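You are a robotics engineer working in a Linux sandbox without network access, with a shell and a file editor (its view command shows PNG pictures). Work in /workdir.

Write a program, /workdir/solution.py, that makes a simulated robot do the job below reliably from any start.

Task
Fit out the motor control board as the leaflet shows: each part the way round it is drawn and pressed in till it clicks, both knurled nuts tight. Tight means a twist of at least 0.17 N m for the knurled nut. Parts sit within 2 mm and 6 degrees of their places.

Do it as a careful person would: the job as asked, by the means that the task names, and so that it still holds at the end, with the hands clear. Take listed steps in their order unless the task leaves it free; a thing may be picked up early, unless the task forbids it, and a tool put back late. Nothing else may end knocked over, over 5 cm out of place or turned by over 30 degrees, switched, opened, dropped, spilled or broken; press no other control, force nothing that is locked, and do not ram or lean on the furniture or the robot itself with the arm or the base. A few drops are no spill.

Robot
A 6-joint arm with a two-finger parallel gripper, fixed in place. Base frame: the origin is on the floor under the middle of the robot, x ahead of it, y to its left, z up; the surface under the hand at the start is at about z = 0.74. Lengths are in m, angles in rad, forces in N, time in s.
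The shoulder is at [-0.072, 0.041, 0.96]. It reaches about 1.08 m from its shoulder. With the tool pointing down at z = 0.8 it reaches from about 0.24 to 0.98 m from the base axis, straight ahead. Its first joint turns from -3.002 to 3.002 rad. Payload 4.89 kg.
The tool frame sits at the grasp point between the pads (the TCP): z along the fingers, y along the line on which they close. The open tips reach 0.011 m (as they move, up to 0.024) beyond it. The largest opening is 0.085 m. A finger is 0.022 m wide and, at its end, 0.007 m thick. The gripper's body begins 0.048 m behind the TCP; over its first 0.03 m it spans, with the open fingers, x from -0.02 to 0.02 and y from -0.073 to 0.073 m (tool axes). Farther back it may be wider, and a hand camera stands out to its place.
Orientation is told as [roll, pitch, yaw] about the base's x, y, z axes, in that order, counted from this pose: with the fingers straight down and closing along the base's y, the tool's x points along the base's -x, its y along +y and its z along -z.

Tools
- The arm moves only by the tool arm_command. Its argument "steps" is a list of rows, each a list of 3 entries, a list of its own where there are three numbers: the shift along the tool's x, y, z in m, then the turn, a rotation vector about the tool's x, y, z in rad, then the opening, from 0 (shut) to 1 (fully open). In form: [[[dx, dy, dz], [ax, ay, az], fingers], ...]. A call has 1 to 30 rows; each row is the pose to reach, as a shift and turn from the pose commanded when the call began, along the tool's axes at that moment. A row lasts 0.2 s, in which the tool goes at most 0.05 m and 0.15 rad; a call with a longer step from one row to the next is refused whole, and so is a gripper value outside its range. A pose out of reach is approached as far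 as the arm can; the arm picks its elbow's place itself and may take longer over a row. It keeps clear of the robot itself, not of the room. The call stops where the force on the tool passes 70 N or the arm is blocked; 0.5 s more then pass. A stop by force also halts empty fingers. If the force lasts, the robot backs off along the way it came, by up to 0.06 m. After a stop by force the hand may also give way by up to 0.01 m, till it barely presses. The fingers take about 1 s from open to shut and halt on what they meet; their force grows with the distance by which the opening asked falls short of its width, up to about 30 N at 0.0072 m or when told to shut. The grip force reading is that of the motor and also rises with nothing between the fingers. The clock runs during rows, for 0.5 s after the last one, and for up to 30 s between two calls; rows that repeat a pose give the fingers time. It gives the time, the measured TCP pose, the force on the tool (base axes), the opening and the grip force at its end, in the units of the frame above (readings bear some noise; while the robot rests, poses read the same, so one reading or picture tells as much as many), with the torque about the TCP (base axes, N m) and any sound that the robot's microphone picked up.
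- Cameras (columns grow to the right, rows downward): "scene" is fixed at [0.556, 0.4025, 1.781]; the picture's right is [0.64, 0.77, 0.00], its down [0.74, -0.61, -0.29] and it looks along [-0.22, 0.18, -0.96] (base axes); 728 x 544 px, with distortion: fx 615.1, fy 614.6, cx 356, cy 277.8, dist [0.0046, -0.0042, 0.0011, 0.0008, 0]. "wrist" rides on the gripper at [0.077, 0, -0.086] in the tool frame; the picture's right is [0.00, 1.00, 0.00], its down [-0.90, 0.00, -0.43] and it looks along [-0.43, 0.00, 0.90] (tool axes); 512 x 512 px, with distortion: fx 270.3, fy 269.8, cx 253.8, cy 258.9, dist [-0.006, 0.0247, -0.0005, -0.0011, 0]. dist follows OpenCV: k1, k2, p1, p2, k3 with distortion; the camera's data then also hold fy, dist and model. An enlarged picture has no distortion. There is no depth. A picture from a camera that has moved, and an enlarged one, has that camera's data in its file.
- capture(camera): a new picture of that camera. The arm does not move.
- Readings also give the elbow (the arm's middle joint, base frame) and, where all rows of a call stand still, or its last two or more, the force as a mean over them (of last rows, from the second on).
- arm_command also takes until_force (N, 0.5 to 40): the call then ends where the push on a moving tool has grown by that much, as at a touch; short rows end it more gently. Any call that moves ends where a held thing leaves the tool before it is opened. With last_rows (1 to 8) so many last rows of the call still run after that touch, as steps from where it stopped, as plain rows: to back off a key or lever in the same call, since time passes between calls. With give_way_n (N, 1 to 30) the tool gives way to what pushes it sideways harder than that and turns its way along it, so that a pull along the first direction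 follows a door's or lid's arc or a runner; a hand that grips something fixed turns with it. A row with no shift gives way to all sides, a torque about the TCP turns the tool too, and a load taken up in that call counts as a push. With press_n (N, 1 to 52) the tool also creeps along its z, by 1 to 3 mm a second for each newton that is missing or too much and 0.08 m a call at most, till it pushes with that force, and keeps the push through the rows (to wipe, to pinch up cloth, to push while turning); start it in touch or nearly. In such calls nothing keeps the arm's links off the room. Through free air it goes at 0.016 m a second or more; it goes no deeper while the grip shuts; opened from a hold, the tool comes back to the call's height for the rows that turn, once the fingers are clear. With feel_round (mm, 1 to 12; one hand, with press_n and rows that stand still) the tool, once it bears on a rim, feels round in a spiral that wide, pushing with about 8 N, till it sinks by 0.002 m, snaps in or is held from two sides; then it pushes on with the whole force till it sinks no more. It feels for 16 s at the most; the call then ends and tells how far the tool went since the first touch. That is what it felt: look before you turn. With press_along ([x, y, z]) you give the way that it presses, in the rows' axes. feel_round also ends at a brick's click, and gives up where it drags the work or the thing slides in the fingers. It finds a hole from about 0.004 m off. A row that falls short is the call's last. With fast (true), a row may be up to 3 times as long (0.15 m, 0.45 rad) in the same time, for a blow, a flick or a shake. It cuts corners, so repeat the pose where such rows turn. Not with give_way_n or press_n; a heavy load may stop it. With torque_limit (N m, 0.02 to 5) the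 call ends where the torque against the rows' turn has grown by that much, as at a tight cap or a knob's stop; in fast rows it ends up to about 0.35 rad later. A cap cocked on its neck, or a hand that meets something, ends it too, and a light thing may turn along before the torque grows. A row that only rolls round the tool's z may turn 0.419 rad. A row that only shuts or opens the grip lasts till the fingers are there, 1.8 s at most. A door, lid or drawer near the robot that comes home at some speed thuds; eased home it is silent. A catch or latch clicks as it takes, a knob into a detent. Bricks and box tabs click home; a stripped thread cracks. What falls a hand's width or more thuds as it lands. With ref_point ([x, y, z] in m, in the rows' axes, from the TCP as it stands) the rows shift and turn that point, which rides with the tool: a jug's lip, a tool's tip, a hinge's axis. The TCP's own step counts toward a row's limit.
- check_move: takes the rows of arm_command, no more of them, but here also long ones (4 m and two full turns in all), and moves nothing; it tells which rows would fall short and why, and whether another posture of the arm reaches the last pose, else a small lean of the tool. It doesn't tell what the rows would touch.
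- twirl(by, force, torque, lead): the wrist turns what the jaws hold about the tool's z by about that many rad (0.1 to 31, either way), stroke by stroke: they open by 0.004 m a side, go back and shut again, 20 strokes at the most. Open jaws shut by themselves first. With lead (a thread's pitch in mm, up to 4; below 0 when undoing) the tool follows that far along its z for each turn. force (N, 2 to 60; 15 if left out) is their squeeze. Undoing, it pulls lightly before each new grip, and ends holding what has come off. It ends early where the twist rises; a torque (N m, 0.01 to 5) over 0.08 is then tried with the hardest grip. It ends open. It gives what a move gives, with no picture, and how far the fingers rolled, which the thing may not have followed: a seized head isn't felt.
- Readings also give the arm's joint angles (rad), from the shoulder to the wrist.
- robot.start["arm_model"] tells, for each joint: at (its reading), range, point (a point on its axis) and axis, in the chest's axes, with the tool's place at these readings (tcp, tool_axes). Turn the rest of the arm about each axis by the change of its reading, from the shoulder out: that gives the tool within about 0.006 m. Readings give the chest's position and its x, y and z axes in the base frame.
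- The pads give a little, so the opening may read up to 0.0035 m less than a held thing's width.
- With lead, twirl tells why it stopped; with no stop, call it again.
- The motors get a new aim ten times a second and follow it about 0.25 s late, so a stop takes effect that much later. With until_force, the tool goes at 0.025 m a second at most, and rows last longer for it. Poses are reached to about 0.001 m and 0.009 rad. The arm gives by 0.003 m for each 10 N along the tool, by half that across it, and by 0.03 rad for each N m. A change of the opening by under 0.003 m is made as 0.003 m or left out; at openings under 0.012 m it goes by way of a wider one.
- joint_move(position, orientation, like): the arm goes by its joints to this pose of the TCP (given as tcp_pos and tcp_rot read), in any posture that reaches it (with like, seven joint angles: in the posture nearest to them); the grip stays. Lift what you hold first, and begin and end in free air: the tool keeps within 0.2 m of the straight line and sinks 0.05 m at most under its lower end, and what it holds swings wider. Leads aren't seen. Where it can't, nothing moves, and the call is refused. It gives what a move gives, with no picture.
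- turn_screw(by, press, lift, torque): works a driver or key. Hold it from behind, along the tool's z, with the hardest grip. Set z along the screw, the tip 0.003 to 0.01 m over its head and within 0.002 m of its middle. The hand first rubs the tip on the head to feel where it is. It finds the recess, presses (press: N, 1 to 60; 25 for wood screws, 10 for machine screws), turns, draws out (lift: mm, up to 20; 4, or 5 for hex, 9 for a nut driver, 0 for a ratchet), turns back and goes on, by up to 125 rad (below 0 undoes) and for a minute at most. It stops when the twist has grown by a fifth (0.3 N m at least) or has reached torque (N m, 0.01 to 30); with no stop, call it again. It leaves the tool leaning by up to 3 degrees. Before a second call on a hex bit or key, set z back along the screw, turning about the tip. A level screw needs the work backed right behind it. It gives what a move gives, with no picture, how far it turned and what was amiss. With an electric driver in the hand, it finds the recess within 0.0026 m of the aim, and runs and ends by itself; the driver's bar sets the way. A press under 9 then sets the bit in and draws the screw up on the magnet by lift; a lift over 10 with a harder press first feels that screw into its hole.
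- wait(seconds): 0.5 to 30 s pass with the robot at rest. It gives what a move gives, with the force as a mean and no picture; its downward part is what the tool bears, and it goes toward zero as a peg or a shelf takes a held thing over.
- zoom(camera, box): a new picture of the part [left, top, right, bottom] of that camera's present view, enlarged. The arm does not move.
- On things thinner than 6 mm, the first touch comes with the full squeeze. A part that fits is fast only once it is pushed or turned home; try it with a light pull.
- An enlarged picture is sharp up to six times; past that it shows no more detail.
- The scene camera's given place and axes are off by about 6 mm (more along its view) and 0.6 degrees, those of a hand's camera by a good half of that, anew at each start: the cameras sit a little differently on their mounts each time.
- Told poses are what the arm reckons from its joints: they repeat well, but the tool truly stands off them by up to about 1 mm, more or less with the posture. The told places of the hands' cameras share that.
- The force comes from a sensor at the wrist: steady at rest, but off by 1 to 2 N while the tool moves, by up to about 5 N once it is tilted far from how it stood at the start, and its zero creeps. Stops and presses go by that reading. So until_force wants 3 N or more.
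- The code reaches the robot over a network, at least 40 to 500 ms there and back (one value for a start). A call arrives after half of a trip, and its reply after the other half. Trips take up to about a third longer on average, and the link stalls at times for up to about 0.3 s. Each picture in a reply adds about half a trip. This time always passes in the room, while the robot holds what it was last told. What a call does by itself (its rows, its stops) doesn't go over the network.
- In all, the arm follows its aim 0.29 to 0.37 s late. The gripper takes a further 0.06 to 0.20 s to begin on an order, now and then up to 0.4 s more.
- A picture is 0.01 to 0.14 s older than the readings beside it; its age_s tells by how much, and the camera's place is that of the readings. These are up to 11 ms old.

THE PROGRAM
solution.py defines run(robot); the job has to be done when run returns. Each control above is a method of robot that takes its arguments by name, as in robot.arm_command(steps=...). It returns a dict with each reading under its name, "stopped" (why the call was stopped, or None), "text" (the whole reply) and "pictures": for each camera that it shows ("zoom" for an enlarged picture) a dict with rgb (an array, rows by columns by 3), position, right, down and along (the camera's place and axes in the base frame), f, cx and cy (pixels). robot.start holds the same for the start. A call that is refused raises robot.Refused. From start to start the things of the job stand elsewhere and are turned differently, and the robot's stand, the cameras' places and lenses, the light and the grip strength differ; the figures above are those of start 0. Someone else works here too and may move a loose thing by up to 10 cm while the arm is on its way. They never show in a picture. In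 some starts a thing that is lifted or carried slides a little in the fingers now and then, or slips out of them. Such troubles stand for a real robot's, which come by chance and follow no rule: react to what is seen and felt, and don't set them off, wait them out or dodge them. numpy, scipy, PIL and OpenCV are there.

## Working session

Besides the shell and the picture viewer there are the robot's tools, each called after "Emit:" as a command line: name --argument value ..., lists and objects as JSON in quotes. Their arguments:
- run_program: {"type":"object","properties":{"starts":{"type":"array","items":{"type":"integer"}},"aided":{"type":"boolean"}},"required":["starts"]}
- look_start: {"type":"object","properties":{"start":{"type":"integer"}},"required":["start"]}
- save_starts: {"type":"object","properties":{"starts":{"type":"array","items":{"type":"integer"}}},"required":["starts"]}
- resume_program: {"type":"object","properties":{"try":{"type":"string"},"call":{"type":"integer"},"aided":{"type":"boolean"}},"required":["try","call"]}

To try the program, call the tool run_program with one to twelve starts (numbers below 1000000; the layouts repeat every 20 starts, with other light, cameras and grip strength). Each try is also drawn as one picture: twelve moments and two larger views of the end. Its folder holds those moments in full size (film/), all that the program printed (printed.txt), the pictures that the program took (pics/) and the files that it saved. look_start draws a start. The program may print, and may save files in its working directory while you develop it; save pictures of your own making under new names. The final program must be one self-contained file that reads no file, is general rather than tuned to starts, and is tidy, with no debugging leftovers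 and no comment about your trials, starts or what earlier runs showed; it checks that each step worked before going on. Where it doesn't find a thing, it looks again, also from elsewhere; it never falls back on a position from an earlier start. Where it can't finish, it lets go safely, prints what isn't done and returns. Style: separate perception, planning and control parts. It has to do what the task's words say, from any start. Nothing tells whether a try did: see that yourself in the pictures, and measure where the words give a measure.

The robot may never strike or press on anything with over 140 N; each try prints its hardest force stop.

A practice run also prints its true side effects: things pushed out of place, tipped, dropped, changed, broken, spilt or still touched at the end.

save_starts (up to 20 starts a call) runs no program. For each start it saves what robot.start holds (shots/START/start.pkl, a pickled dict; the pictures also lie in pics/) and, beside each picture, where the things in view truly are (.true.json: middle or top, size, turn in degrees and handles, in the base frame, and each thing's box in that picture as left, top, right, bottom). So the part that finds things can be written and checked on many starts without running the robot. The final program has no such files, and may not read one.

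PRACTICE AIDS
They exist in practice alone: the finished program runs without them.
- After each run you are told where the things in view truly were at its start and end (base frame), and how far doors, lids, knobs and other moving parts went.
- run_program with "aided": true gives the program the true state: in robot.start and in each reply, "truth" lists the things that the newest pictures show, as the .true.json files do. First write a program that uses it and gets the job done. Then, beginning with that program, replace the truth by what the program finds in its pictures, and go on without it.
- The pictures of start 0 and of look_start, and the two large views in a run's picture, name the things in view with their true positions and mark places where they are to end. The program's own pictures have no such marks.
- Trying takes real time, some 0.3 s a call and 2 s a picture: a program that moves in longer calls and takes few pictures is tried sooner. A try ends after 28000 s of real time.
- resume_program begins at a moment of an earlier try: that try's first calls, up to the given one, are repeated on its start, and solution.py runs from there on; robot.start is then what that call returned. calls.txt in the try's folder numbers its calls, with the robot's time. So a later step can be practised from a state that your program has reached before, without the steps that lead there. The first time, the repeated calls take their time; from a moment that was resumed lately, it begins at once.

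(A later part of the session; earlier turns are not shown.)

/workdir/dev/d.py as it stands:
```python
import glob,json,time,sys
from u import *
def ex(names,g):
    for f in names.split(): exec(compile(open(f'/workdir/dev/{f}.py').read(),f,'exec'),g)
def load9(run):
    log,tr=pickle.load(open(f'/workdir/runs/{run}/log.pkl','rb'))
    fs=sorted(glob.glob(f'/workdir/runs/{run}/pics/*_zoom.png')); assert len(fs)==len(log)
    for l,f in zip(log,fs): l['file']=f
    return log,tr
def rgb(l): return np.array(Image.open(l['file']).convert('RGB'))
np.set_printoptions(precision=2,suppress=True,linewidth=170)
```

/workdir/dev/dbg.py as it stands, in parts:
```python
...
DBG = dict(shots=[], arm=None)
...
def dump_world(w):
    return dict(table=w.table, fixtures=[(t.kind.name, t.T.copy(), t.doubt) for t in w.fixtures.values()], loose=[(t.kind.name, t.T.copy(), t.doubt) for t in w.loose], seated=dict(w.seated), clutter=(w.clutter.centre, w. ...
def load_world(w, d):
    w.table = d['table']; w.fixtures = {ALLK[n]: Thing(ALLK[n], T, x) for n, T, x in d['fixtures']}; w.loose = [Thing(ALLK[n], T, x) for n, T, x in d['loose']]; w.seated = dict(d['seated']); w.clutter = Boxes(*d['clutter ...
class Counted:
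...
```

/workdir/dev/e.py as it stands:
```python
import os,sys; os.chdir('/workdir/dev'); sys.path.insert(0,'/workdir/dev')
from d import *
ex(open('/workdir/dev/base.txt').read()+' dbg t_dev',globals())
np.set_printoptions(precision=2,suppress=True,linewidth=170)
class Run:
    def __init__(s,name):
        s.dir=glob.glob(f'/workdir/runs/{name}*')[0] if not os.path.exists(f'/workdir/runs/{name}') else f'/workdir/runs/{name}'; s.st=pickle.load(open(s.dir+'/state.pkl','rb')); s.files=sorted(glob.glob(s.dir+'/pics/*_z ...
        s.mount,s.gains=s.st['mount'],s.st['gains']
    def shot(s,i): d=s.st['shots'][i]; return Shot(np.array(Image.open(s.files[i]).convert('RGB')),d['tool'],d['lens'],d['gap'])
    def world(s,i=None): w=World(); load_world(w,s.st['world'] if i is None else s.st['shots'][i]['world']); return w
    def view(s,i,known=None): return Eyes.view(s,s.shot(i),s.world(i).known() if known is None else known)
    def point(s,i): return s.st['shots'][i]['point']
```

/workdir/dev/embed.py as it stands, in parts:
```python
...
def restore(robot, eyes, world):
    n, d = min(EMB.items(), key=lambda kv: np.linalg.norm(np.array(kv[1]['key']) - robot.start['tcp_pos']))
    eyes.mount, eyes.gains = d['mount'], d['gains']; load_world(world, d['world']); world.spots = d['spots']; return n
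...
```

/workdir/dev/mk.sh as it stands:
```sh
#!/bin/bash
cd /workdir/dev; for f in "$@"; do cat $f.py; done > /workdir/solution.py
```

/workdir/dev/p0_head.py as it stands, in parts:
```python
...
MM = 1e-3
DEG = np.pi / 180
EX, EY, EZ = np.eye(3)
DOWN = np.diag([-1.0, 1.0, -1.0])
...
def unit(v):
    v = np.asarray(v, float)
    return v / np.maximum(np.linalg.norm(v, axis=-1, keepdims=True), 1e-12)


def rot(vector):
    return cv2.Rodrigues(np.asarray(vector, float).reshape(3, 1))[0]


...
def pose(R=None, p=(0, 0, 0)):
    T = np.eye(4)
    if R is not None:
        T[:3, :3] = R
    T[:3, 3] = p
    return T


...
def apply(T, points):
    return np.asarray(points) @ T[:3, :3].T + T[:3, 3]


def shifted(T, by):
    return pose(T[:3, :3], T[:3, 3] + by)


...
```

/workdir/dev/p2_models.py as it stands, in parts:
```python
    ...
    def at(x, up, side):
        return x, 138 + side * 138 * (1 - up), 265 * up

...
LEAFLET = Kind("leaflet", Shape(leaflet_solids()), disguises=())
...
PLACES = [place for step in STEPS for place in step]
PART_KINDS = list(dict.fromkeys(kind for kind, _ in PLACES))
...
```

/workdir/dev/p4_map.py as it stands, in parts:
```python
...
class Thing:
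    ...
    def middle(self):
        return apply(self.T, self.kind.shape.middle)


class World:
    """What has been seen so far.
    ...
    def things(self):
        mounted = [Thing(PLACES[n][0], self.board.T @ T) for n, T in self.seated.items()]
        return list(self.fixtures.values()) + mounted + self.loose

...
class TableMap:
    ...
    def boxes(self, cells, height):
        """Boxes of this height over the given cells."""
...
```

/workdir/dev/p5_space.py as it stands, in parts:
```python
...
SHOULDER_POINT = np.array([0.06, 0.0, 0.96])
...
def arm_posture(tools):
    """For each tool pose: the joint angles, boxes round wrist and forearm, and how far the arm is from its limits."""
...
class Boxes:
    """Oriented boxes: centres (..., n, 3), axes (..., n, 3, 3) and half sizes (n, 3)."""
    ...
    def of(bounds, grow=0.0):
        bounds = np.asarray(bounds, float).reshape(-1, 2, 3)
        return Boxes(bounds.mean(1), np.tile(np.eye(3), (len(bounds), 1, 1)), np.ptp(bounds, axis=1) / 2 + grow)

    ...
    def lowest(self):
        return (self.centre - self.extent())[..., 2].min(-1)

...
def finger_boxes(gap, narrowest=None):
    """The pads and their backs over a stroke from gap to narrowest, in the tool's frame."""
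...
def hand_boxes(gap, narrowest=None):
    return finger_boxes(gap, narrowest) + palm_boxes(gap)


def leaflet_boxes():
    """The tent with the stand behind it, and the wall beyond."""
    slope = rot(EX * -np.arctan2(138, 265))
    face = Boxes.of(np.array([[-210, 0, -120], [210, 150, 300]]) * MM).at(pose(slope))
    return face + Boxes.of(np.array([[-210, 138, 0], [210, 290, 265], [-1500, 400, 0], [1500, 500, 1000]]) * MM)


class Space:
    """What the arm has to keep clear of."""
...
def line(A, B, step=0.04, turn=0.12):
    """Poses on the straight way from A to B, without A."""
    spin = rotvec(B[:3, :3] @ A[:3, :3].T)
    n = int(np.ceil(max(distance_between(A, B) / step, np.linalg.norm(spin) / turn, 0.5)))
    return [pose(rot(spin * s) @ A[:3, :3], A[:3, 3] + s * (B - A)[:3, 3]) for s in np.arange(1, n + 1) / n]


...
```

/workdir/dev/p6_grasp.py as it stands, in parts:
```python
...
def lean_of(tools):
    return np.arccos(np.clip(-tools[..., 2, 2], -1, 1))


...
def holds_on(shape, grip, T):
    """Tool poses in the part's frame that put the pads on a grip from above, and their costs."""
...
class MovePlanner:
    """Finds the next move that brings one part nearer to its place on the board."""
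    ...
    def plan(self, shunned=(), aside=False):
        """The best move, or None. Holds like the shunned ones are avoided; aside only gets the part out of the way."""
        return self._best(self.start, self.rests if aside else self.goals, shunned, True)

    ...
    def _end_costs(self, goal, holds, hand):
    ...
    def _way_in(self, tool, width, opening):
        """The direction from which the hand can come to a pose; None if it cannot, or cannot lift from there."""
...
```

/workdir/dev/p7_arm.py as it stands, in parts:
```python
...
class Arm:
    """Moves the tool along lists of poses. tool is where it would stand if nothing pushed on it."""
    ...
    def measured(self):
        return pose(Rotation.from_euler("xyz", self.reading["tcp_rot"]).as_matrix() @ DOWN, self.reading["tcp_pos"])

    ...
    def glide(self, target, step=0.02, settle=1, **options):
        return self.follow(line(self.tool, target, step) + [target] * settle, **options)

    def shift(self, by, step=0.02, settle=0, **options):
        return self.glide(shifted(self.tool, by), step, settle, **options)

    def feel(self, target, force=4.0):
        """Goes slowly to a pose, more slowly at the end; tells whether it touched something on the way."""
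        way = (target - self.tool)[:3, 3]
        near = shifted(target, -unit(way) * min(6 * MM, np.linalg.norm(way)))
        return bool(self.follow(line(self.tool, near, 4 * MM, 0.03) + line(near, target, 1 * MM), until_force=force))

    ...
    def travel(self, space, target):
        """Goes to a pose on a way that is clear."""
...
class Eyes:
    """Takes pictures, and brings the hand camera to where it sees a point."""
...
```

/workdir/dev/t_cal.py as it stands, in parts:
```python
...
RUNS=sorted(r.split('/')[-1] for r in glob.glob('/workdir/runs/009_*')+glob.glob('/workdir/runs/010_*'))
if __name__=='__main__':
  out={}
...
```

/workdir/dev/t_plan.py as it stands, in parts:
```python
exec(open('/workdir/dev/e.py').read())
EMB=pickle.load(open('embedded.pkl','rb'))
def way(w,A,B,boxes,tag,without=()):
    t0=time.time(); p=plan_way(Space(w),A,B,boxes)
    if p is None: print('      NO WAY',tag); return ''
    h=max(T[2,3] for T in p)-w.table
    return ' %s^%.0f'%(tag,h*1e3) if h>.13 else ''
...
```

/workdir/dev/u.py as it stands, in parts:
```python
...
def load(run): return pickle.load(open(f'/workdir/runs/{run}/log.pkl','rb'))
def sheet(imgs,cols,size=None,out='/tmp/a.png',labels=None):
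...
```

```bash
cd /workdir/dev; cat > t_why.py <<'EOF'
exec(open('/workdir/dev/e.py').read())
EMB=pickle.load(open('embedded.pkl','rb'))
def why(s,name,near):
    w=World(); load_world(w,EMB[s]['world']); w.spots=EMB[s]['spots']
    t=min([t for t in w.loose if name in t.kind.name],key=lambda t:np.linalg.norm(t.middle[:2]-near))
    kind=t.kind; place=[p for k,p in PLACES if k is kind][0]
    for o in list(w.loose):
        if o is not t and PART_KINDS.index(o.kind)<PART_KINDS.index(kind): w.loose.remove(o)
    mp=MovePlanner(w,t,place); out=unit((t.middle-SHOULDER_POINT)*[1,1,0])
    print('==',s,kind.name,t.middle,'r %.3f'%np.hypot(*(t.middle-SHOULDER_POINT)[:2]),'axes.out',out@t.T[:3,:3],'axes.z',t.T[2,:3],'low %.1f'%((apply(t.T,kind.shape.corners)[:,2].min()-w.table)*1e3))
    for grip in kind.grips:
        holds,costs,width=holds_on(kind.shape,grip,t.T)
        if not len(holds): print('  grip',grip.axis,'none'); continue
        tools=t.T@holds; hand=hand_boxes(width+3.5*MM,width)
        a=hand.at(tools).lowest()>w.table+.5*MM
        b=a&(arm_posture(tools)[2]>0)
        room=np.full(len(tools),-1.); 
        if b.any(): room[b]=mp.space.room(tools[b],hand)
        c=room>.5*MM
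        idx=np.flatnonzero(c); idx=idx[np.argsort(costs[idx])][::max(1,len(idx)//30)]
        d=[mp._way_in(tools[i],width,width+3.5*MM) is not None for i in idx]
        print('  grip',grip.axis,'w%.1f'%(width*1e3),len(holds),'floor',a.sum(),'reach',b.sum(),'room',c.sum(),'best %.1f'%(room.max()*1e3),'way %d/%d'%(sum(d),len(d)),'leans',np.unique(np.round(lean_of(tools[c])/DEG/10)*10), 'ends',[int(np.isfinite(mp._end_costs(g,holds[c],hand)).sum()) if c.any() else 0 for g in mp.goals])
    m=mp.plan(); print('  plan',m and m.cost)
if __name__=='__main__':
  for a in [(0,'bridge',(.62,.9)),(2,'driver',(.57,.71)),(3,'driver',(.69,.62)),(5,'driver',(.36,.54)),(5,'blue',(0,0)),(5,'red',(0,0)),(6,'blue',(0,0)),(8,'yellow',(0,0)),(9,'red',(0,0)),(11,'red',(0,0)),(14,'yellow',(0,0)),(14,'red',(0,0)),(16,'yellow',(0,0)),(16,'blue',(0,0)),(17,'red',(0,0))]: why(*a)
EOF
OMP_NUM_THREADS=1 python3 t_why.py
```

```text
== 0 fan bridge [0.62 0.9  0.75] r 1.059 axes.out [-0.57  0.82  0.  ] axes.z [-0. -0.  1.] low 0.4
  grip 1 w40.0 1114 floor 1046 reach 0 room 0 best -1000.0 way 0/0 leans [] ends [0, 0, 0, 0, 0]
  grip 0 w40.0 1114 floor 1046 reach 0 room 0 best -1000.0 way 0/0 leans [] ends [0, 0, 0, 0, 0]
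  plan None
== 2 motor driver [0.57 0.71 0.75] r 0.879 axes.out [-0.29  0.87 -0.4 ] axes.z [ 0.8   0.   -0.59] low 0.9
  grip 1 w12.0 302 floor 36 reach 36 room 2 best 0.5 way 2/2 leans [30.] ends [0, 0, 0, 0, 0]
  grip 0 none
  grip 0 w20.3 5206 floor 0 reach 0 room 0 best -1000.0 way 0/0 leans [] ends [0, 0, 0, 0, 0]
  grip 1 w15.3 10702 floor 7252 reach 5422 room 521 best 10.0 way 31/31 leans [10. 20. 30. 40. 50. 60.] ends [0, 0, 0, 0, 0]
  grip 2 w21.9 2582 floor 178 reach 160 room 91 best 3.2 way 31/31 leans [40.] ends [0, 0, 0, 0, 0]
  plan None
== 3 motor driver [0.69 0.62 0.75] r 0.885 axes.out [-0.08  0.94  0.34] axes.z [-0.98  0.   -0.22] low 0.3
  grip 1 w12.0 380 floor 86 reach 66 room 0 best -2.9 way 0/0 leans [] ends [0, 0, 0, 0, 0]
  grip 0 none
  grip 0 none
  grip 1 w15.3 10678 floor 6498 reach 4529 room 328 best 2.8 way 33/33 leans [ 0. 10.] ends [0, 0, 0, 0, 0]
  grip 2 w21.9 3070 floor 677 reach 370 room 162 best 6.2 way 33/33 leans [10. 20. 30. 40. 50. 60.] ends [0, 0, 0, 0, 0]
  plan None
== 5 motor driver [0.36 0.54 0.75] r 0.617 axes.out [-0.19  0.5   0.85] axes.z [-0.97  0.   -0.22] low 0.9
  grip 1 w12.0 380 floor 104 reach 104 room 0 best -2.3 way 0/0 leans [] ends [0, 0, 0, 0, 0]
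  grip 0 none
  grip 0 none
  grip 1 w15.3 10678 floor 6848 reach 6824 room 2 best 1.5 way 2/2 leans [10.] ends [0, 0, 0, 0, 0]
  grip 2 w21.9 3070 floor 773 reach 754 room 429 best 8.2 way 31/31 leans [10. 20. 30. 40. 50. 60.] ends [0, 0, 0, 0, 0]
  plan None
== 5 blue fuse [0.73 0.2  0.75] r 0.703 axes.out [-0.71 -0.7  -0.01] axes.z [ 0.    0.01 -1.  ] low -0.7
  grip 0 w18.9 9806 floor 2795 reach 2781 room 170 best 3.2 way 34/34 leans [ 0. 10. 20. 30. 40.] ends [0, 0, 170, 0, 0, 0, 0, 0, 0, 0, 0]
  grip 1 w5.7 2832 floor 170 reach 170 room 0 best -3.7 way 0/0 leans [] ends [0, 0, 0, 0, 0, 0, 0, 0, 0, 0, 0]
  grip 1 w0.7 232 floor 221 reach 221 room 188 best 7.2 way 32/32 leans [ 0. 10. 20. 30. 40. 50. 60.] ends [0, 0, 186, 0, 0, 0, 0, 0, 0, 0, 0]
  grip 2 none
  plan None
== 5 red fuse [0.97 0.2  0.74] r 0.933 axes.out [-0.03  0.04 -1.  ] axes.z [-0.01  1.    0.05] low -0.8
  grip 0 w18.9 8836 floor 207 reach 42 room 0 best -1.7 way 0/0 leans [] ends [0, 0, 0, 0, 0, 0, 0, 0, 0, 0, 0]
  grip 1 none
  grip 1 none
  grip 2 w19.5 7840 floor 0 reach 0 room 0 best -1000.0 way 0/0 leans [] ends [0, 0, 0, 0, 0, 0, 0, 0, 0, 0, 0]
  plan None
== 6 blue fuse [0.53 0.27 0.74] r 0.537 axes.out [0.78 0.04 0.63] axes.z [ 0.   -1.    0.06] low -1.0
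  grip 0 w18.9 9230 floor 189 reach 189 room 0 best -4.3 way 0/0 leans [] ends [0, 0, 0, 0, 0, 0, 0, 0, 0, 0, 0]
  grip 1 none
  grip 1 none
  grip 2 w19.5 7840 floor 0 reach 0 room 0 best -1000.0 way 0/0 leans [] ends [0, 0, 0, 0, 0, 0, 0, 0, 0, 0, 0]
  plan None
== 8 yellow fuse [0.98 0.26 0.74] r 0.957 axes.out [-0.73  0.05  0.68] axes.z [-0.01 -1.    0.06] low -0.2
  grip 0 w18.9 9230 floor 378 reach 71 room 0 best -38.4 way 0/0 leans [] ends [0, 0, 0, 0, 0, 0, 0, 0, 0, 0, 0]
  grip 1 none
  grip 1 none
  grip 2 w19.5 7840 floor 0 reach 0 room 0 best -1000.0 way 0/0 leans [] ends [0, 0, 0, 0, 0, 0, 0, 0, 0, 0, 0]
  plan None
== 9 red fuse [0.97 0.35 0.74] r 0.972 axes.out [ 0.25  0.06 -0.97] axes.z [-0.    1.    0.06] low -0.5
  grip 0 w18.9 9230 floor 349 reach 74 room 0 best -23.1 way 0/0 leans [] ends [0, 0, 0, 0, 0, 0, 0, 0, 0, 0, 0]
  grip 1 none
  grip 1 none
  grip 2 w19.5 7840 floor 0 reach 0 room 0 best -1000.0 way 0/0 leans [] ends [0, 0, 0, 0, 0, 0, 0, 0, 0, 0, 0]
  plan None
== 11 red fuse [ 0.87 -0.47  0.74] r 0.933 axes.out [ 0.69 -0.04 -0.73] axes.z [ 0.   -1.    0.05] low -0.3
  grip 0 w18.9 9230 floor 394 reach 169 room 0 best -41.6 way 0/0 leans [] ends [0, 0, 0, 0, 0, 0, 0, 0, 0, 0, 0]
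  grip 1 none
  grip 1 none
  grip 2 w19.5 7840 floor 0 reach 0 room 0 best -1000.0 way 0/0 leans [] ends [0, 0, 0, 0, 0, 0, 0, 0, 0, 0, 0]
  plan None
== 14 yellow fuse [0.64 0.8  0.75] r 0.991 axes.out [-0.91  0.01 -0.41] axes.z [-0.02  1.    0.06] low 7.8
  grip 0 w18.9 9230 floor 4227 reach 0 room 0 best -1000.0 way 0/0 leans [] ends [0, 0, 0, 0, 0, 0, 0, 0, 0, 0, 0]
  grip 1 none
  grip 1 none
  grip 2 w19.5 7840 floor 2733 reach 716 room 0 best 0.2 way 0/0 leans [] ends [0, 0, 0, 0, 0, 0, 0, 0, 0, 0, 0]
  plan None
== 14 red fuse [0.58 0.88 0.74] r 1.020 axes.out [0.54 0.03 0.84] axes.z [ 0.   -1.    0.04] low 0.2
  grip 0 w18.9 8836 floor 547 reach 58 room 1 best 0.6 way 1/1 leans [50.] ends [0, 0, 0, 0, 0, 0, 0, 0, 0, 0, 0]
  grip 1 none
  grip 1 none
  grip 2 w19.5 7840 floor 26 reach 0 room 0 best -1000.0 way 0/0 leans [] ends [0, 0, 0, 0, 0, 0, 0, 0, 0, 0, 0]
  plan None
== 16 yellow fuse [0.61 0.87 0.75] r 1.027 axes.out [-0.66  0.28  0.7 ] axes.z [-0.    0.93 -0.38] low 0.3
  grip 0 w18.9 8920 floor 1697 reach 188 room 0 best -0.8 way 0/0 leans [] ends [0, 0, 0, 0, 0, 0, 0, 0, 0, 0, 0]
  grip 1 none
  grip 1 none
  grip 2 w19.5 7256 floor 0 reach 0 room 0 best -1000.0 way 0/0 leans [] ends [0, 0, 0, 0, 0, 0, 0, 0, 0, 0, 0]
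  plan None
== 16 blue fuse [0.43 0.7  0.75] r 0.790 axes.out [ 0.9   0.43 -0.01] axes.z [-0. -0. -1.] low -0.1
  grip 0 w18.9 9806 floor 3101 reach 3013 room 601 best 5.4 way 31/31 leans [ 0. 10. 20. 30. 40. 50.] ends [0, 0, 595, 0, 0, 0, 0, 0, 0, 0, 0]
  grip 1 w5.7 2832 floor 262 reach 221 room 0 best -3.2 way 0/0 leans [] ends [0, 0, 0, 0, 0, 0, 0, 0, 0, 0, 0]
  grip 1 w0.7 232 floor 222 reach 200 room 184 best 4.3 way 31/31 leans [ 0. 10. 20. 30. 40. 50.] ends [0, 0, 182, 0, 0, 0, 0, 0, 0, 0, 0]
  grip 2 none
  plan None
== 17 red fuse [1.01 0.28 0.74] r 0.995 axes.out [-0.11  0.05 -0.99] axes.z [-0.01  1.    0.05] low -0.3
  grip 0 w18.9 9230 floor 364 reach 25 room 0 best -23.6 way 0/0 leans [] ends [0, 0, 0, 0, 0, 0, 0, 0, 0, 0, 0]
  grip 1 none
  grip 1 none
  grip 2 w19.5 7840 floor 0 reach 0 room 0 best -1000.0 way 0/0 leans [] ends [0, 0, 0, 0, 0, 0, 0, 0, 0, 0, 0]
  plan None
```

```bash
cd /workdir/dev; cat > /tmp/q.py <<'EOF'
exec(open('/workdir/dev/e.py').read())
EMB=pickle.load(open('embedded.pkl','rb'))
ims=[]
for s,name in ((8,'yellow'),(9,'red'),(11,'red'),(17,'red'),(6,'blue'),(14,'red')):
    w=World(); load_world(w,EMB[s]['world'])
    t=[t for t in w.loose if name in t.kind.name][0]
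    def px(p): return tuple(int(v) for v in np.round([250-(p[1]-t.middle[1])*1000,250-(p[0]-t.middle[0])*1000]))
    im=np.full((500,500,3),255,np.uint8)
    def draw(B,col):
        for c,a,h in zip(B.centre,B.axes,B.half):
            P=np.array([px(c+a@(h*np.array(k))) for k in itertools.product((-1,1),repeat=3)]); cv2.polylines(im,[cv2.convexHull(P)],True,col)
    draw(w.clutter,(255,0,0))
    for o in w.things():
        draw(leaflet_boxes().at(o.T) if o.kind is LEAFLET else Boxes.of(o.kind.shape.boxes).at(o.T),(0,0,255) if o is t else (0,0,0))
    cv2.line(im,px(t.middle),px(SHOULDER_POINT),(0,160,0)); ims.append(im)
sheet(ims,3)
EOF
OMP_NUM_THREADS=1 python3 /tmp/q.py
```

```text
(no output)
```

View /tmp/a.png

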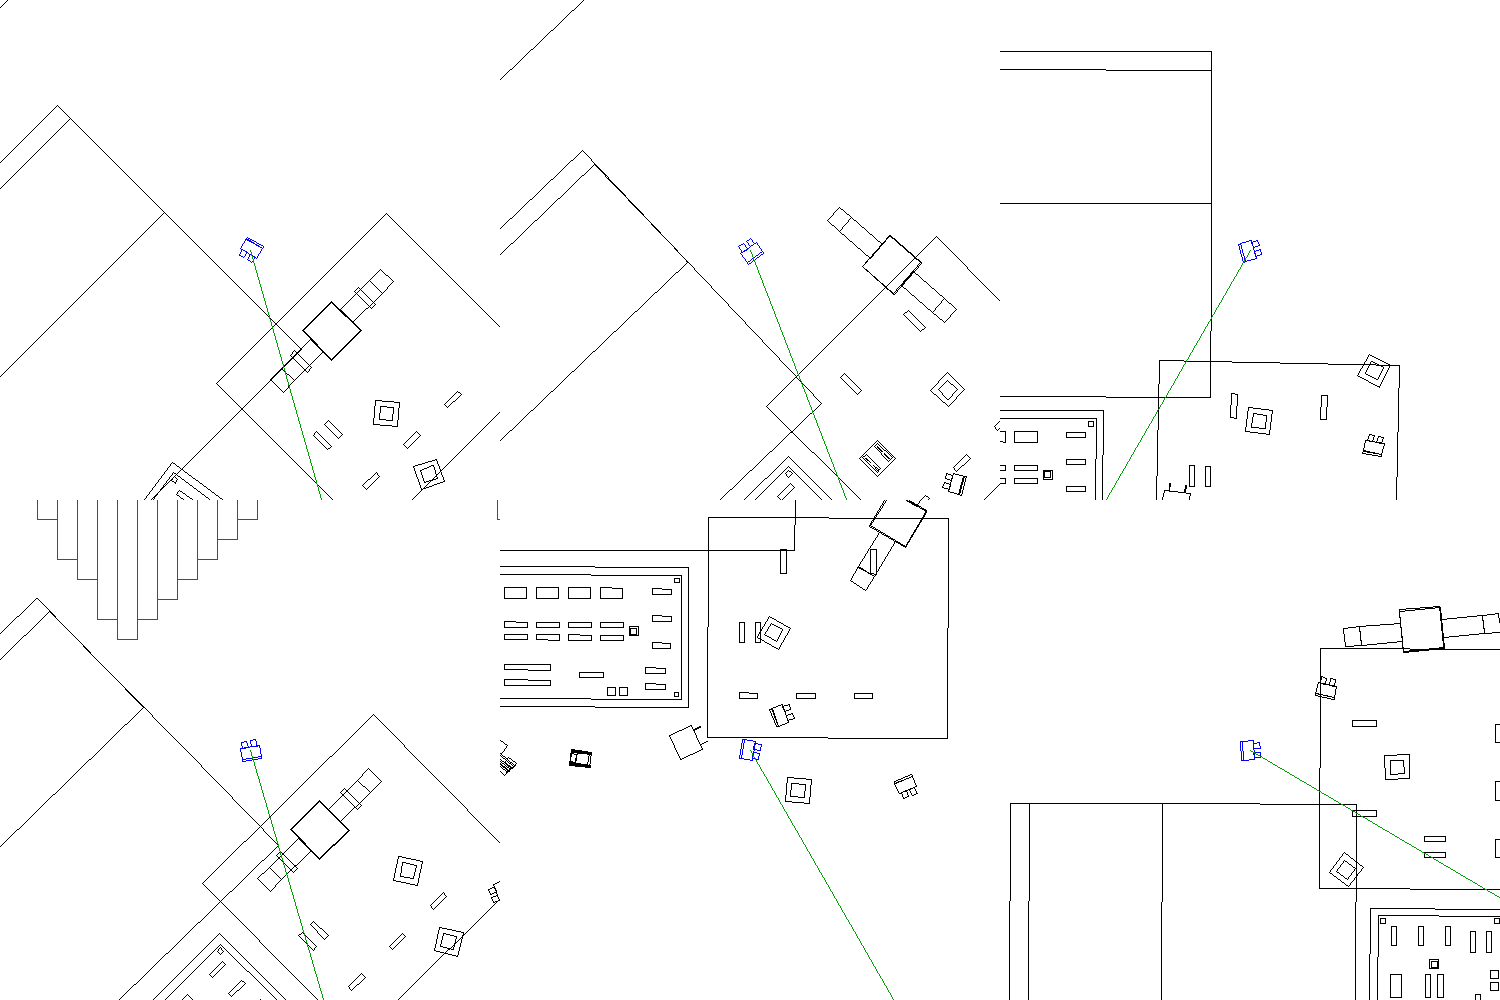

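```bash
cd /workdir/dev; python3 - <<'EOF'
import re
s=open('t_plan.py').read()
s=s.replace("if p is None: print('      NO WAY',tag); return ''","if p is None:\n        sp=Space(w); print('      NO WAY',tag,kind.name,A[:3,3],B[:3,3],'lean %.0f %.0f'%(lean_of(A)/DEG,lean_of(B)/DEG),'room',sp.room([A,B],boxes,.03)*1e3,arm_posture(np.array([A,B]))[0].tolist().__repr__()[:0],*arm_posture(np.array([A,B]))[0],arm_posture(np.array([A,B]))[2]*1e3); pickle.dump((dump_world(w),A,B,boxes.centre,boxes.axes,boxes.half),open(f'/tmp/way_{s}_{n}_{tag}.pkl','wb')); return ''")
open('t_plan.py','w').write(s)
EOF
export OMP_NUM_THREADS=1; (python3 t_plan.py 3 4 6 8 > /tmp/pa.txt 2>&1 &) ; python3 t_plan.py 9 14 15 17 > /tmp/pb.txt 2>&1; sleep 8; cat /tmp/pa.txt /tmp/pb.txt | grep -E "NO WAY"
```

```text
      NO WAY to knurled nut [0.74 0.33 0.86] [ 0.96 -0.03  0.82] lean 0 14 room [30.   10.37]  [ 0.27  0.76  1.26  2.02  1.57 -1.3 ] [-0.25  1.3   0.3   1.53  1.33 -1.96] [71.88  5.29]
      NO WAY carry knurled nut [ 0.96 -0.03  0.81] [0.58 0.24 0.81] lean 14 15 room [ 3.68 30.  ]  [-0.24  1.29  0.34  1.57  1.33 -1.96] [0.3  0.48 1.95 2.5  1.83 1.34] [ 7.95 84.52]
      NO WAY carry motor driver [0.56 0.24 0.82] [0.68 0.27 0.82] lean 0 0 room [30.    7.42]  [ 0.2   0.42  1.98  2.4   1.57 -0.32] [0.22 0.65 1.58 2.23 1.57 0.14] [68.   67.98]
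      NO WAY carry terminal block [0.56 0.24 0.82] [0.77 0.32 0.82] lean 0 0 room [30.    9.98]  [0.2  0.42 1.99 2.4  1.57 2.82] [ 0.25  0.86  1.18  2.04  1.57 -2.97] [18.25  3.33]
      NO WAY carry blue fuse [0.55 0.25 0.81] [0.82 0.32 0.81] lean 47 40 room [30.    3.72]  [0.55 0.62 1.96 2.55 2.39 1.61] [ 0.41  1.23  0.55  1.51  2.22 -1.14] [45.7   1.24]
      NO WAY carry motor driver [0.48 0.43 0.82] [0.65 0.41 0.82] lean 0 0 room [30.    7.37]  [0.58 0.5  1.84 2.34 1.57 2.67] [ 0.42  0.71  1.46  2.17  1.57 -1.15] [32.88 69.25]
      NO WAY carry motor driver [0.54 0.14 0.82] [0.61 0.25 0.82] lean 0 0 room [30.    7.38]  [0.01 0.32 2.14 2.46 1.57 2.62] [0.2  0.5  1.84 2.34 1.57 2.41] [37.51 58.8 ]
      NO WAY carry motor driver [0.53 0.22 0.82] [0.6  0.39 0.82] lean 0 0 room [30.    7.38]  [0.18 0.36 2.08 2.44 1.57 2.8 ] [ 0.42  0.61  1.65  2.26  1.57 -1.93] [19.91 96.58]
      NO WAY carry motor driver [0.26 0.53 0.82] [0.25 0.7  0.82] lean 0 0 room [30.    7.38]  [0.97 0.44 1.95 2.39 1.57 0.45] [ 1.12  0.72  1.44  2.16  1.57 -2.02] [70.17 97.92]
      NO WAY carry motor driver [0.54 0.18 0.82] [0.63 0.27 0.82] lean 0 0 room [30.    7.38]  [0.09 0.35 2.09 2.44 1.57 2.71] [0.23 0.55 1.74 2.3  1.57 2.53] [29.22 47.14]
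      NO WAY carry motor driver [0.6  0.22 0.82] [0.66 0.39 0.82] lean 0 0 room [30.    7.38]  [0.16 0.47 1.9  2.37 1.57 2.78] [ 0.38  0.72  1.45  2.16  1.57 -1.98] [22.12 98.85]
```

```bash
cd /workdir/runs; grep -E "====|press|click|watch|board|gripped" 013_start9/notes.txt | cut -c1-150 | head -150
```

```text
[p0 c0 t0] ==== motor driver plan 0.4s lean -33 65 False 20.30 30.30 9.79
[p2 c6 t16] gripped 20.50 20.30 [-1.6  0.8  0. ]
[p3 c10 t25] watch fit(s6.13 c2.25 e0.92 sh1.08 [528.  221.2 772.2] tilt 1) [ 0.1 -0.  -0.1] [-0.2  6.2 -5.3]
[p3 c15 t33] ==== motor driver plan 0.2s lean 0 0 True 12.00 22.00 0.43
[p3 c15 t33] ==== motor driver plan 0.4s lean -25 57 False 20.30 30.30 14.49
[p3 c15 t33] ==== terminal block plan 0.1s lean -0 -0 True 13.00 23.00 0.64
[p3 c15 t33] ==== terminal block plan 0.2s lean -25 65 False 21.00 31.00 8.23
[p5 c21 t58] gripped 20.90 21.00 [-1.1  0.7  0.6]
[p6 c26 t70] watch fit(s6.41 c2.24 e0.97 sh1.13 [527.  223.8 773.8] tilt 0) [0.5 0.  0.2] [ 2.4 -1.9 -5.5]
[p6 c34 t83] ==== terminal block plan 0.1s lean 0 0 True 13.00 23.00 0.49
[p12 c46 t107] ==== yellow fuse plan 0.4s lean -3 -3 False 18.90 22.40 11.20
[p14 c52 t120] gripped 18.70 18.90 [-0.5  0.1  0.3]
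[p15 c57 t130] watch fit(s7.66 c2.40 e0.94 sh1.62 [527.9 219.2 768.6] tilt 91) [-0.1  0.  -0.4] [ 1.8 58.  -1.7]
[p15 c65 t144] ==== yellow fuse plan 0.1s lean -47 40 True 18.90 28.90 4.76
[p19 c74 t163] ==== yellow fuse plan 0.3s lean -51 35 True 18.90 28.90 2.79
[p21 c81 t182] gripped 18.70 18.90 [0.7 0.7 0.9]
[p22 c85 t189] watch fit(s3.96 c0.32 e0.94 sh0.67 [688.4 274.6 785.7] tilt 2) [-0.8  0.   1.5] [  9.6 -32.4 -15.4]
[p22 c85 t189] board fit(s4.41 c2.63 e0.89 sh0.33 [639.5 334.5 739.8] tilt 0) [0.3 0.4 0.3]
[p23 c87 t192] watch fit(s0.14 c-0.64 e0.20 sh1.03 [692.2 278.5 780.9] tilt 26) [ 9.8 -0.6 -2.8] [ -6.3 455.5 -19.5]
[p23 c87 t192] board fit(s4.18 c2.54 e0.88 sh0.27 [639.5 334.7 739.8] tilt 0) [ 0.1  0.2 -0.2]
[p24 c89 t194] watch fit(s3.52 c0.66 e0.71 sh1.01 [689.2 272.8 774.9] tilt 2) [-0.4  0.4 -1.7] [-20.8 -29.7  -8.5]
[p24 c89 t194] board fit(s4.17 c2.38 e0.87 sh0.28 [639.4 334.5 739.7] tilt 0) [-0.2 -0.3  0.2]
[p25 c91 t196] watch fit(s3.85 c0.81 e0.77 sh0.95 [688.2 272.9 775.1] tilt 3) [ 0.5 -0.4 -1.8] [  7.  -51.6  11.2]
[p25 c91 t196] board fit(s4.13 c2.40 e0.86 sh0.28 [639.3 334.2 739.7] tilt 0) [-0.2 -0.3 -0. ]
[p25 c93 t199]   press 6.06 [ 0.1 -0.4  0.3] 
[p25 c94 t201]   press 6.10 [-0.5 -0.4  2.4] 
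[p25 c95 t202]   press 6.00 [-0.9 -0.4  4.6] 
[p25 c96 t204]   press 6.02 [-1.9 -0.5  8.7] 
[p25 c97 t205]   press 5.84 [-1.9  0.1 10.3] 
[p25 c98 t206]   press 5.40 [-0.6  0.7 11.6] 
[p25 c99 t208]   press 5.03 [-0.6  1.3 12.9] 
[p25 c100 t209]   press 4.76 [-1.3  0.  15.4] 
[p25 c101 t211]   press 3.46 [-1.2  0.3 15.9] 
[p25 c102 t212]   press 3.04 [ 0.3  2.5 16.7] 
[p25 c103 t214]   press 2.01 [ 0.8  0.7 17.2] 
[p25 c104 t215]   press 1.51 [ 0.4  0.4 18.3] 
[p25 c105 t217]   press 0.61 [ 0.   0.4 20. ] 
[p25 c106 t218]   press 0.34 [-0.1  0.4 20.9] 
[p25 c107 t220]   press -0.16 [-0.6  0.3 23.1] 
[p25 c108 t221]   press -1.56 [-0.4 -0.5 23.4] 
[p25 c109 t222]   press -2.73 [-0.7 -0.4 22.3] 
[p25 c110 t224]   press -2.81 [-1.5 -0.3 25.6] 
[p25 c111 t225]   press -2.81 [-2.2 -0.3 27.9] 
[p25 c112 t227]   press -2.91 [-2.8 -0.2 30.2] 
[p25 c113 t228]   press -2.88 [-1.   0.7 33.5] 
[p25 c116 t233] click False
[p26 c119 t236] ==== relay plan 0.1s lean -0 0 True 26.00 36.00 0.44
[p28 c125 t251] gripped 26.00 26.00 [-0.2  0.1  0.4]
[p29 c129 t258] watch fit(s6.39 c1.75 e0.99 sh1.38 [660.3 253.5 788.2] tilt 1) [0.2 0.1 0.5] [-6.8 12.4  5. ]
[p29 c129 t258] board fit(s4.06 c2.46 e0.90 sh0.18 [639.2 334.  739.2] tilt 0) [-0.  -0.2 -0.4]
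[p30 c131 t260] watch fit(s6.08 c1.51 e1.00 sh1.38 [660.9 254.3 772.7] tilt 0) [-0.1  0.   0.1] [-1.1  3.1 -1. ]
[p30 c131 t260] board fit(s3.95 c2.44 e0.89 sh0.16 [639.3 334.2 739.3] tilt 0) [-0.   0.2  0.2]
[p30 c133 t264]   press 6.58 [-0.   0.1  0.5] 
[p30 c134 t265]   press 6.58 [1.9 0.4 1.9] 
[p30 c135 t266]   press 6.48 [ 0.  -0.1  4.8] 
[p30 c136 t268]   press 5.98 [-0.6 -0.1  6.7] 
[p30 c137 t269]   press 5.48 [-1.1 -0.3  8.7] 
[p30 c138 t271]   press 4.68 [-1.6 -0.5 10.6] 
[p30 c139 t272]   press 4.48 [ 0.4 -0.1 11.1] 
[p30 c140 t274]   press 3.78 [-2.2 -0.7 14.8] 
[p30 c141 t275]   press 1.98 [ 0.4 -0.1 13.5] 
[p30 c142 t276]   press 0.18 [ 0.2 -0.1 12.5] snap
[p30 c145 t281] click True
```

```bash
cd /workdir/runs; for d in 013_start16 013_start5 013_start7 012_start9 011_start9; do echo $d; grep -hE "====|press|click" $d/notes.txt $d/printed.txt 2>/dev/null | awk '{ if ($0 ~ /press/) {sub(/.*press/,""); printf "%s |", $0} else print "\n" $0 }' | cut -c1-700 | head -40; done; grep -h "arm_command" 013_start9/texts.txt | sed -n 88,92p | cut -c1-900
```

```text
013_start16

[p0 c0 t0] ==== motor driver plan 0.4s lean 53 -45 False 12.00 22.00 9.40

[p3 c15 t32] ==== motor driver plan 0.2s lean -0 -0 True 12.00 22.00 0.43
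 5.95 [ 0.6 -0.1  0.2]  | 6.05 [ 0.2 -0.3  2.5]  | 5.45 [ 0.2 -0.6  3.9]  | 5.05 [-0.  -1.1  6.1]  | 4.85 [-0.2 -1.6  7.8]  | 4.65 [-0.4 -2.   9.8]  | 4.54 [ 0.7 -1.  11.6]  | 3.15 [-1.  -1.1 12.1]  | 3.04 [-0.5  0.1 13.2]  | 2.64 [-0.3 -0.8 15. ]  | -0.56 [-0.3  0.7 10.7] snap |
[p7 c42 t77] click True

[p8 c45 t80] ==== motor driver plan 0.4s lean -25 57 False 20.30 30.30 14.52
013_start5

[p0 c0 t0] ==== fan bridge plan 0.1s lean -0 0 True 40.00 50.00 0.38

[p6 c19 t32] ==== knurled nut plan 0.2s lean -1 0 True 24.00 34.00 0.76

[p15 c44 t224] ==== knurled nut plan 0.3s lean -3 -15 False 24.00 34.00 7.35

[p18 c59 t250] ==== knurled nut plan 0.2s lean -0 0 True 24.00 34.00 0.76
013_start7

[p0 c0 t0] ==== fan bridge plan 0.1s lean 5 0 True 40.00 50.00 0.53

[p6 c20 t34] ==== knurled nut plan 0.2s lean 1 0 True 24.00 34.00 0.79

[p15 c47 t242] ==== knurled nut plan 0.2s lean 1 0 True 24.00 34.00 0.74
012_start9

[p0 c0 t0] ==== terminal block plan 0.1s hold [-0.   0.  29.7] [[-1.0, 0.0, 0.0], [0.0, 1.0, 0.0], [-0.0, 0.0, -1.0]] 13.00 23.00

[p8 c47 t53] ==== relay plan 0.1s hold [ 4.   0.  31.7] [[1.0, 0.0, 0.0], [0.0, -1.0, 0.0], [0.0, 0.0, -1.0]] 26.00 36.00

[p16 c95 t114] ==== processor card plan 0.2s hold [ 1.5  0.  30.2] [[1.0, 0.0, 0.0], [0.0, -1.0, 0.0], [0.0, 0.0, -1.0]] 12.00 22.00

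[p24 c137 t163] ==== radio card plan 0.1s hold [-0.   0.1 34. ] [[1.0, 0.0, 0.0], [0.0, -1.0, 0.0], [0.0, 0.0, -1.0]] 5.20 15.20
011_start9
113 arm_command {} rows 3 | clock: 228.2 / tcp_pos: [0.6777, 0.2636, 0.7803] / tcp_rot: [-0.019, 0.295, -2.395] / contact_force: [-0.8, 0.4, 34.3] / mean force: [-0.62, 0.29, 33.88] / wrist_torque: [0.17, -0.2, 0.16] / finger_gap: 0.0191 / grasp_force: 25.8 / joint angles: [0.134, 0.649, 0.0, 1.836, 2.717, 1.388, 2.548] / elbow: [0.3141, 0.0411, 1.299] / joints allow a turn about the tool's z of: [0.349, -5.585] / chest position: [-0.0007, -0.0001, 0.96] / chest axes: [[1.0, 0.0, 0.0008], [0.0, 1.0, 0.0003], [-0.0008, -0.0003, 1.0]]
114 arm_command {} rows 3 | clock: 229.7 / tcp_pos: [0.6778, 0.2637, 0.7804] / tcp_rot: [-0.023, 0.287, -2.396] / contact_force: [7.0, -1.2, 8.9] / mean force: [6.8, -1.06, 9.53] / wrist_torque: [0.18, -0.19, 0.14] / finger_gap: 0.0191 / grasp_force: 25.9 / joint angles: [0.136, 0.648, 0.0, 1.831, 2.702, 1.391, 2.548] / elbow: [0.3128, 0.0421, 1.2989] / joints allow a turn about the tool's z of: [0.349, -5.585] / chest position: [0.0001, -0.0, 0.9598] / chest axes: [[1.0, 0.0, 0.0001], [0.0, 1.0, 0.0001], [-0.0001, -0.0001, 1.0]]
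115 arm_command {} rows 3 | clock: 231.1 / tcp_pos: [0.6779, 0.2637, 0.7805] / tcp_rot: [-0.025, 0.281, -2.396] / contact_force: [5.3, 0.6, 2.9] / mean force: [5.2, 0.85, 3.02] / wrist_torque: [0.17, -0.12, 0.12] / finger_gap: 0.0191 / grasp_force: 25.5 / joint angles: [0.136, 0.648, 0.0, 1.827, 2.693, 1.391, 2.55] / elbow: [0.3128, 0.0421, 1.2989] / joints allow a turn about the tool's z of: [0.349, -5.585] / chest position: [0.0001, 0.0001, 0.9598] / chest axes: [[1.0, 0.0, 0.0], [0.0, 1.0, 0.0], [0.0, 0.0, 1.0]]
116 arm_command {} rows 3 | clock: 232.6 / tcp_pos: [0.678, 0.2637, 0.7805] / tcp_rot: [-0.026, 0.278, -2.396] / contact_force: [2.6, 0.4, 1.7] / mean force: [2.96, 0.31, 1.45] / wrist_torque: [-0.01, -0.13, 0.13] / finger_gap: 0.0187 / grasp_force: 25.6 / joint angles: [0.136, 0.648, 0.0, 1.824, 2.686, 1.391, 2.55] / elbow: [0.3128, 0.0421, 1.2989] / joints allow a turn about the tool's z of: [0.349, -5.585] / chest position: [0.0001, 0.0001, 0.9598] / chest axes: [[1.0, 0.0, 0.0], [0.0, 1.0, 0.0], [0.0, 0.0, 1.0]]
117 arm_command {} rows 3 | clock: 234.2 / tcp_pos: [0.6769, 0.2637, 0.7802] / tcp_rot: [-0.031, 0.27, -2.398] / contact_force: [0.6, 0.8, 2.6] / mean force: [0.77, 0.58, 2.29] / wrist_torque: [0.09, 0.03, 0.06] / finger_gap: 0.0235 / grasp_force: 0.1 / joint angles: [0.136, 0.648, 0.0, 1.822, 2.676, 1.393, 2.55] / elbow: [0.3128, 0.0421, 1.2989] / joints allow a turn about the tool's z of: [0.349, -5.585] / chest position: [0.0001, 0.0001, 0.9598] / chest axes: [[1.0, 0.0, 0.0001], [0.0, 1.0, 0.0], [-0.0001, 0.0, 1.0]]
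```

```bash
cd /workdir/dev; cat > x9.py <<'EOF'
def run(robot):
    robot=Counted(robot); arm=Arm(robot); DBG['arm']=arm; w=World(); eyes=Eyes(robot,arm,w); n=restore(robot,eyes,w)
    spot=w.spots[0]; out=unit((spot-SHOULDER_POINT)*[1,1,0]); yaw=np.arctan2(out[1],out[0])
    for gap in (.02,0.):
      for lean in (0,30,45,-30,-45) if gap else (0,):
        best=None
        for dy in (0,180,90,-90):
            R=rot(EZ*(yaw+dy*DEG))@rot(EY*lean*DEG)@DOWN; T=pose(R,spot); T=shifted(T,EZ*(w.table-finger_boxes(gap).at(T).lowest()))
            if Space(w).room(shifted(T,.02*EZ),hand_boxes(gap))[0]>.005: best=T; break
        if best is None: continue
        arm.opening=gap; arm.travel(Space(w),shifted(T,.04*EZ)); arm.glide(shifted(T,5*MM*EZ),settle=3); rest=arm.force
        t=arm.feel(shifted(T,-5*MM*EZ),3); res=[]
        for k in range(4):
            arm.shift(-EZ*(.8*MM if k else 1e-5),settle=3); res.append('%.2f@%.1f'%((finger_boxes(max(arm.gap,0)).at(arm.measured()).lowest()-w.table)*1e3,(arm.force-rest)[2]))
        print(lean,dy,'gap %.1f'%(arm.gap*1e3),t,*res)
        arm.shift(.04*EZ)
EOF
./mk.sh $(cat base.txt) dbg st x9
```

```text
(no output)
```

Emit:
run_program --starts '[9,7]'

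```text
start 9: the program ran to its end; ended at 84 s after 48 calls; force stops 0; side effects: none; picture: runs/015_start9/film.png
truly, at the start (base frame, m): control board chassis middle [0.639, 0.334, 0.771], turned -45.0 degrees; fan bridge middle [0.954, 0.206, 0.755], turned -131.0 degrees; motor driver middle [0.323, 0.444, 0.751], turned 44.0 degrees; terminal block middle [0.407, 0.434, 0.754], turned 77.0 degrees; motor driver middle [0.336, 0.428, 0.751], turned -140.0 degrees; terminal block middle [0.401, 0.526, 0.754], turned -38.0 degrees; motor driver middle [0.491, 0.436, 0.756], turned -111.0 degrees; terminal block middle [0.495, 0.498, 0.762], turned 45.0 degrees; motor driver middle [0.575, 0.462, 0.756], turned 82.0 degrees; terminal block middle [0.519, 0.288, 0.746], turned 89.0 degrees; flat fuse middle [0.968, 0.347, 0.742], turned -54.0 degrees; flat fuse middle [0.576, 0.247, 0.742], turned -29.0 degrees; flat fuse middle [0.735, 0.144, 0.75], turned -15.0 degrees; relay middle [0.76, 0.22, 0.765], turned 45.0 degrees; processor card middle [0.488, 0.595, 0.761], turned -45.0 degrees; radio card middle [0.559, 0.523, 0.768], turned -45.0 degrees
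truly, at the end (base frame, m): control board chassis middle [0.639, 0.334, 0.771], turned -45.0 degrees; fan bridge middle [0.954, 0.206, 0.755], turned -131.0 degrees; motor driver middle [0.575, 0.462, 0.756], turned 82.0 degrees; terminal block middle [0.519, 0.288, 0.746], turned 89.0 degrees; flat fuse middle [0.968, 0.347, 0.742], turned -54.0 degrees; flat fuse middle [0.576, 0.247, 0.742], turned -29.0 degrees; flat fuse middle [0.735, 0.144, 0.75], turned -15.0 degrees; relay middle [0.76, 0.22, 0.765], turned 45.0 degrees; processor card middle [0.488, 0.595, 0.761], turned -45.0 degrees; radio card middle [0.559, 0.523, 0.768], turned -45.0 degrees; knurled nut middle [0.829, 0.15, 0.755], turned 90.0 degrees; knurled nut middle [0.773, 0.073, 0.755], turned 115.0 degrees; fuse board middle [0.819, 0.168, 0.748], turned -45.0 degrees; module board middle [0.472, 0.515, 0.748], turned -45.0 degrees; control board leaflet middle [0.78, 0.533, 0.873], turned -46.0 degrees
0 0 gap 20.0 True 0.35@0.6 0.28@3.1 0.28@3.2 0.28@5.8
30 0 gap 20.0 True 0.26@0.4 0.16@3.1 0.20@6.0 0.20@6.3
45 0 gap 20.0 True 0.41@0.3 0.35@2.9 0.36@6.0 0.36@6.2
-30 0 gap 20.0 True 0.15@-0.3 0.18@2.2 0.09@4.5 0.09@4.9
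-45 0 gap 20.0 True 0.26@0.2 0.28@2.5 0.22@5.4 0.22@5.6
0 0 gap 0.0 True 0.19@0.0 0.09@2.3 0.09@4.8 0.09@5.2

start 7: the program ran to its end; ended at 78 s after 48 calls; force stops 0; side effects: none; picture: runs/015_start7/film.png
truly, at the start (base frame, m): control board chassis middle [0.798, -0.018, 0.771], turned -89.0 degrees; fan bridge middle [0.813, -0.464, 0.752], turned 31.0 degrees; motor driver middle [0.626, 0.303, 0.751], turned -132.0 degrees; terminal block middle [0.802, 0.314, 0.762], turned -90.0 degrees; motor driver middle [0.71, 0.359, 0.751], turned 56.0 degrees; terminal block middle [0.751, 0.238, 0.754], turned 89.0 degrees; motor driver middle [0.769, 0.333, 0.756], turned 124.0 degrees; terminal block middle [0.782, 0.258, 0.754], turned 80.0 degrees; motor driver middle [0.619, 0.096, 0.751], turned -146.0 degrees; terminal block middle [0.621, 0.162, 0.746], turned 42.0 degrees; flat fuse middle [0.933, -0.377, 0.742], turned 91.0 degrees; flat fuse middle [0.702, -0.191, 0.75], turned -32.0 degrees; flat fuse middle [0.688, -0.321, 0.75], turned 31.0 degrees; relay middle [0.639, -0.196, 0.753], turned 48.0 degrees; processor card middle [0.85, 0.312, 0.756], turned 96.0 degrees; radio card middle [0.865, 0.175, 0.768], turned -90.0 degrees
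truly, at the end (base frame, m): control board chassis middle [0.798, -0.018, 0.771], turned -89.0 degrees; fan bridge middle [0.813, -0.464, 0.752], turned 31.0 degrees; motor driver middle [0.626, 0.303, 0.751], turned -132.0 degrees; terminal block middle [0.802, 0.314, 0.762], turned -90.0 degrees; motor driver middle [0.71, 0.359, 0.751], turned 56.0 degrees; terminal block middle [0.751, 0.238, 0.754], turned 89.0 degrees; motor driver middle [0.769, 0.333, 0.756], turned 124.0 degrees; terminal block middle [0.782, 0.258, 0.754], turned 80.0 degrees; motor driver middle [0.619, 0.096, 0.751], turned -146.0 degrees; terminal block middle [0.621, 0.162, 0.746], turned 42.0 degrees; flat fuse middle [0.933, -0.377, 0.742], turned 91.0 degrees; flat fuse middle [0.702, -0.191, 0.75], turned -32.0 degrees; flat fuse middle [0.688, -0.321, 0.75], turned 31.0 degrees; relay middle [0.639, -0.196, 0.753], turned 48.0 degrees; processor card middle [0.85, 0.312, 0.756], turned 96.0 degrees; radio card middle [0.865, 0.175, 0.768], turned -90.0 degrees
0 0 gap 20.5 True 0.31@-0.0 0.21@2.4 0.23@2.5 0.23@5.0
30 0 gap 20.0 True 0.16@0.4 0.16@3.0 0.06@5.5 0.06@5.8
45 0 gap 20.0 True 0.08@0.1 0.08@2.5 0.01@5.2 0.01@5.6
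-30 0 gap 20.0 True 0.20@0.5 0.14@2.8 0.14@5.2 0.14@5.4
-45 0 gap 20.0 True 0.23@0.5 0.24@2.7 0.24@5.1 0.24@5.2
0 0 gap 0.0 True 0.04@0.1 -0.06@2.4 -0.05@4.8 -0.05@5.0
```

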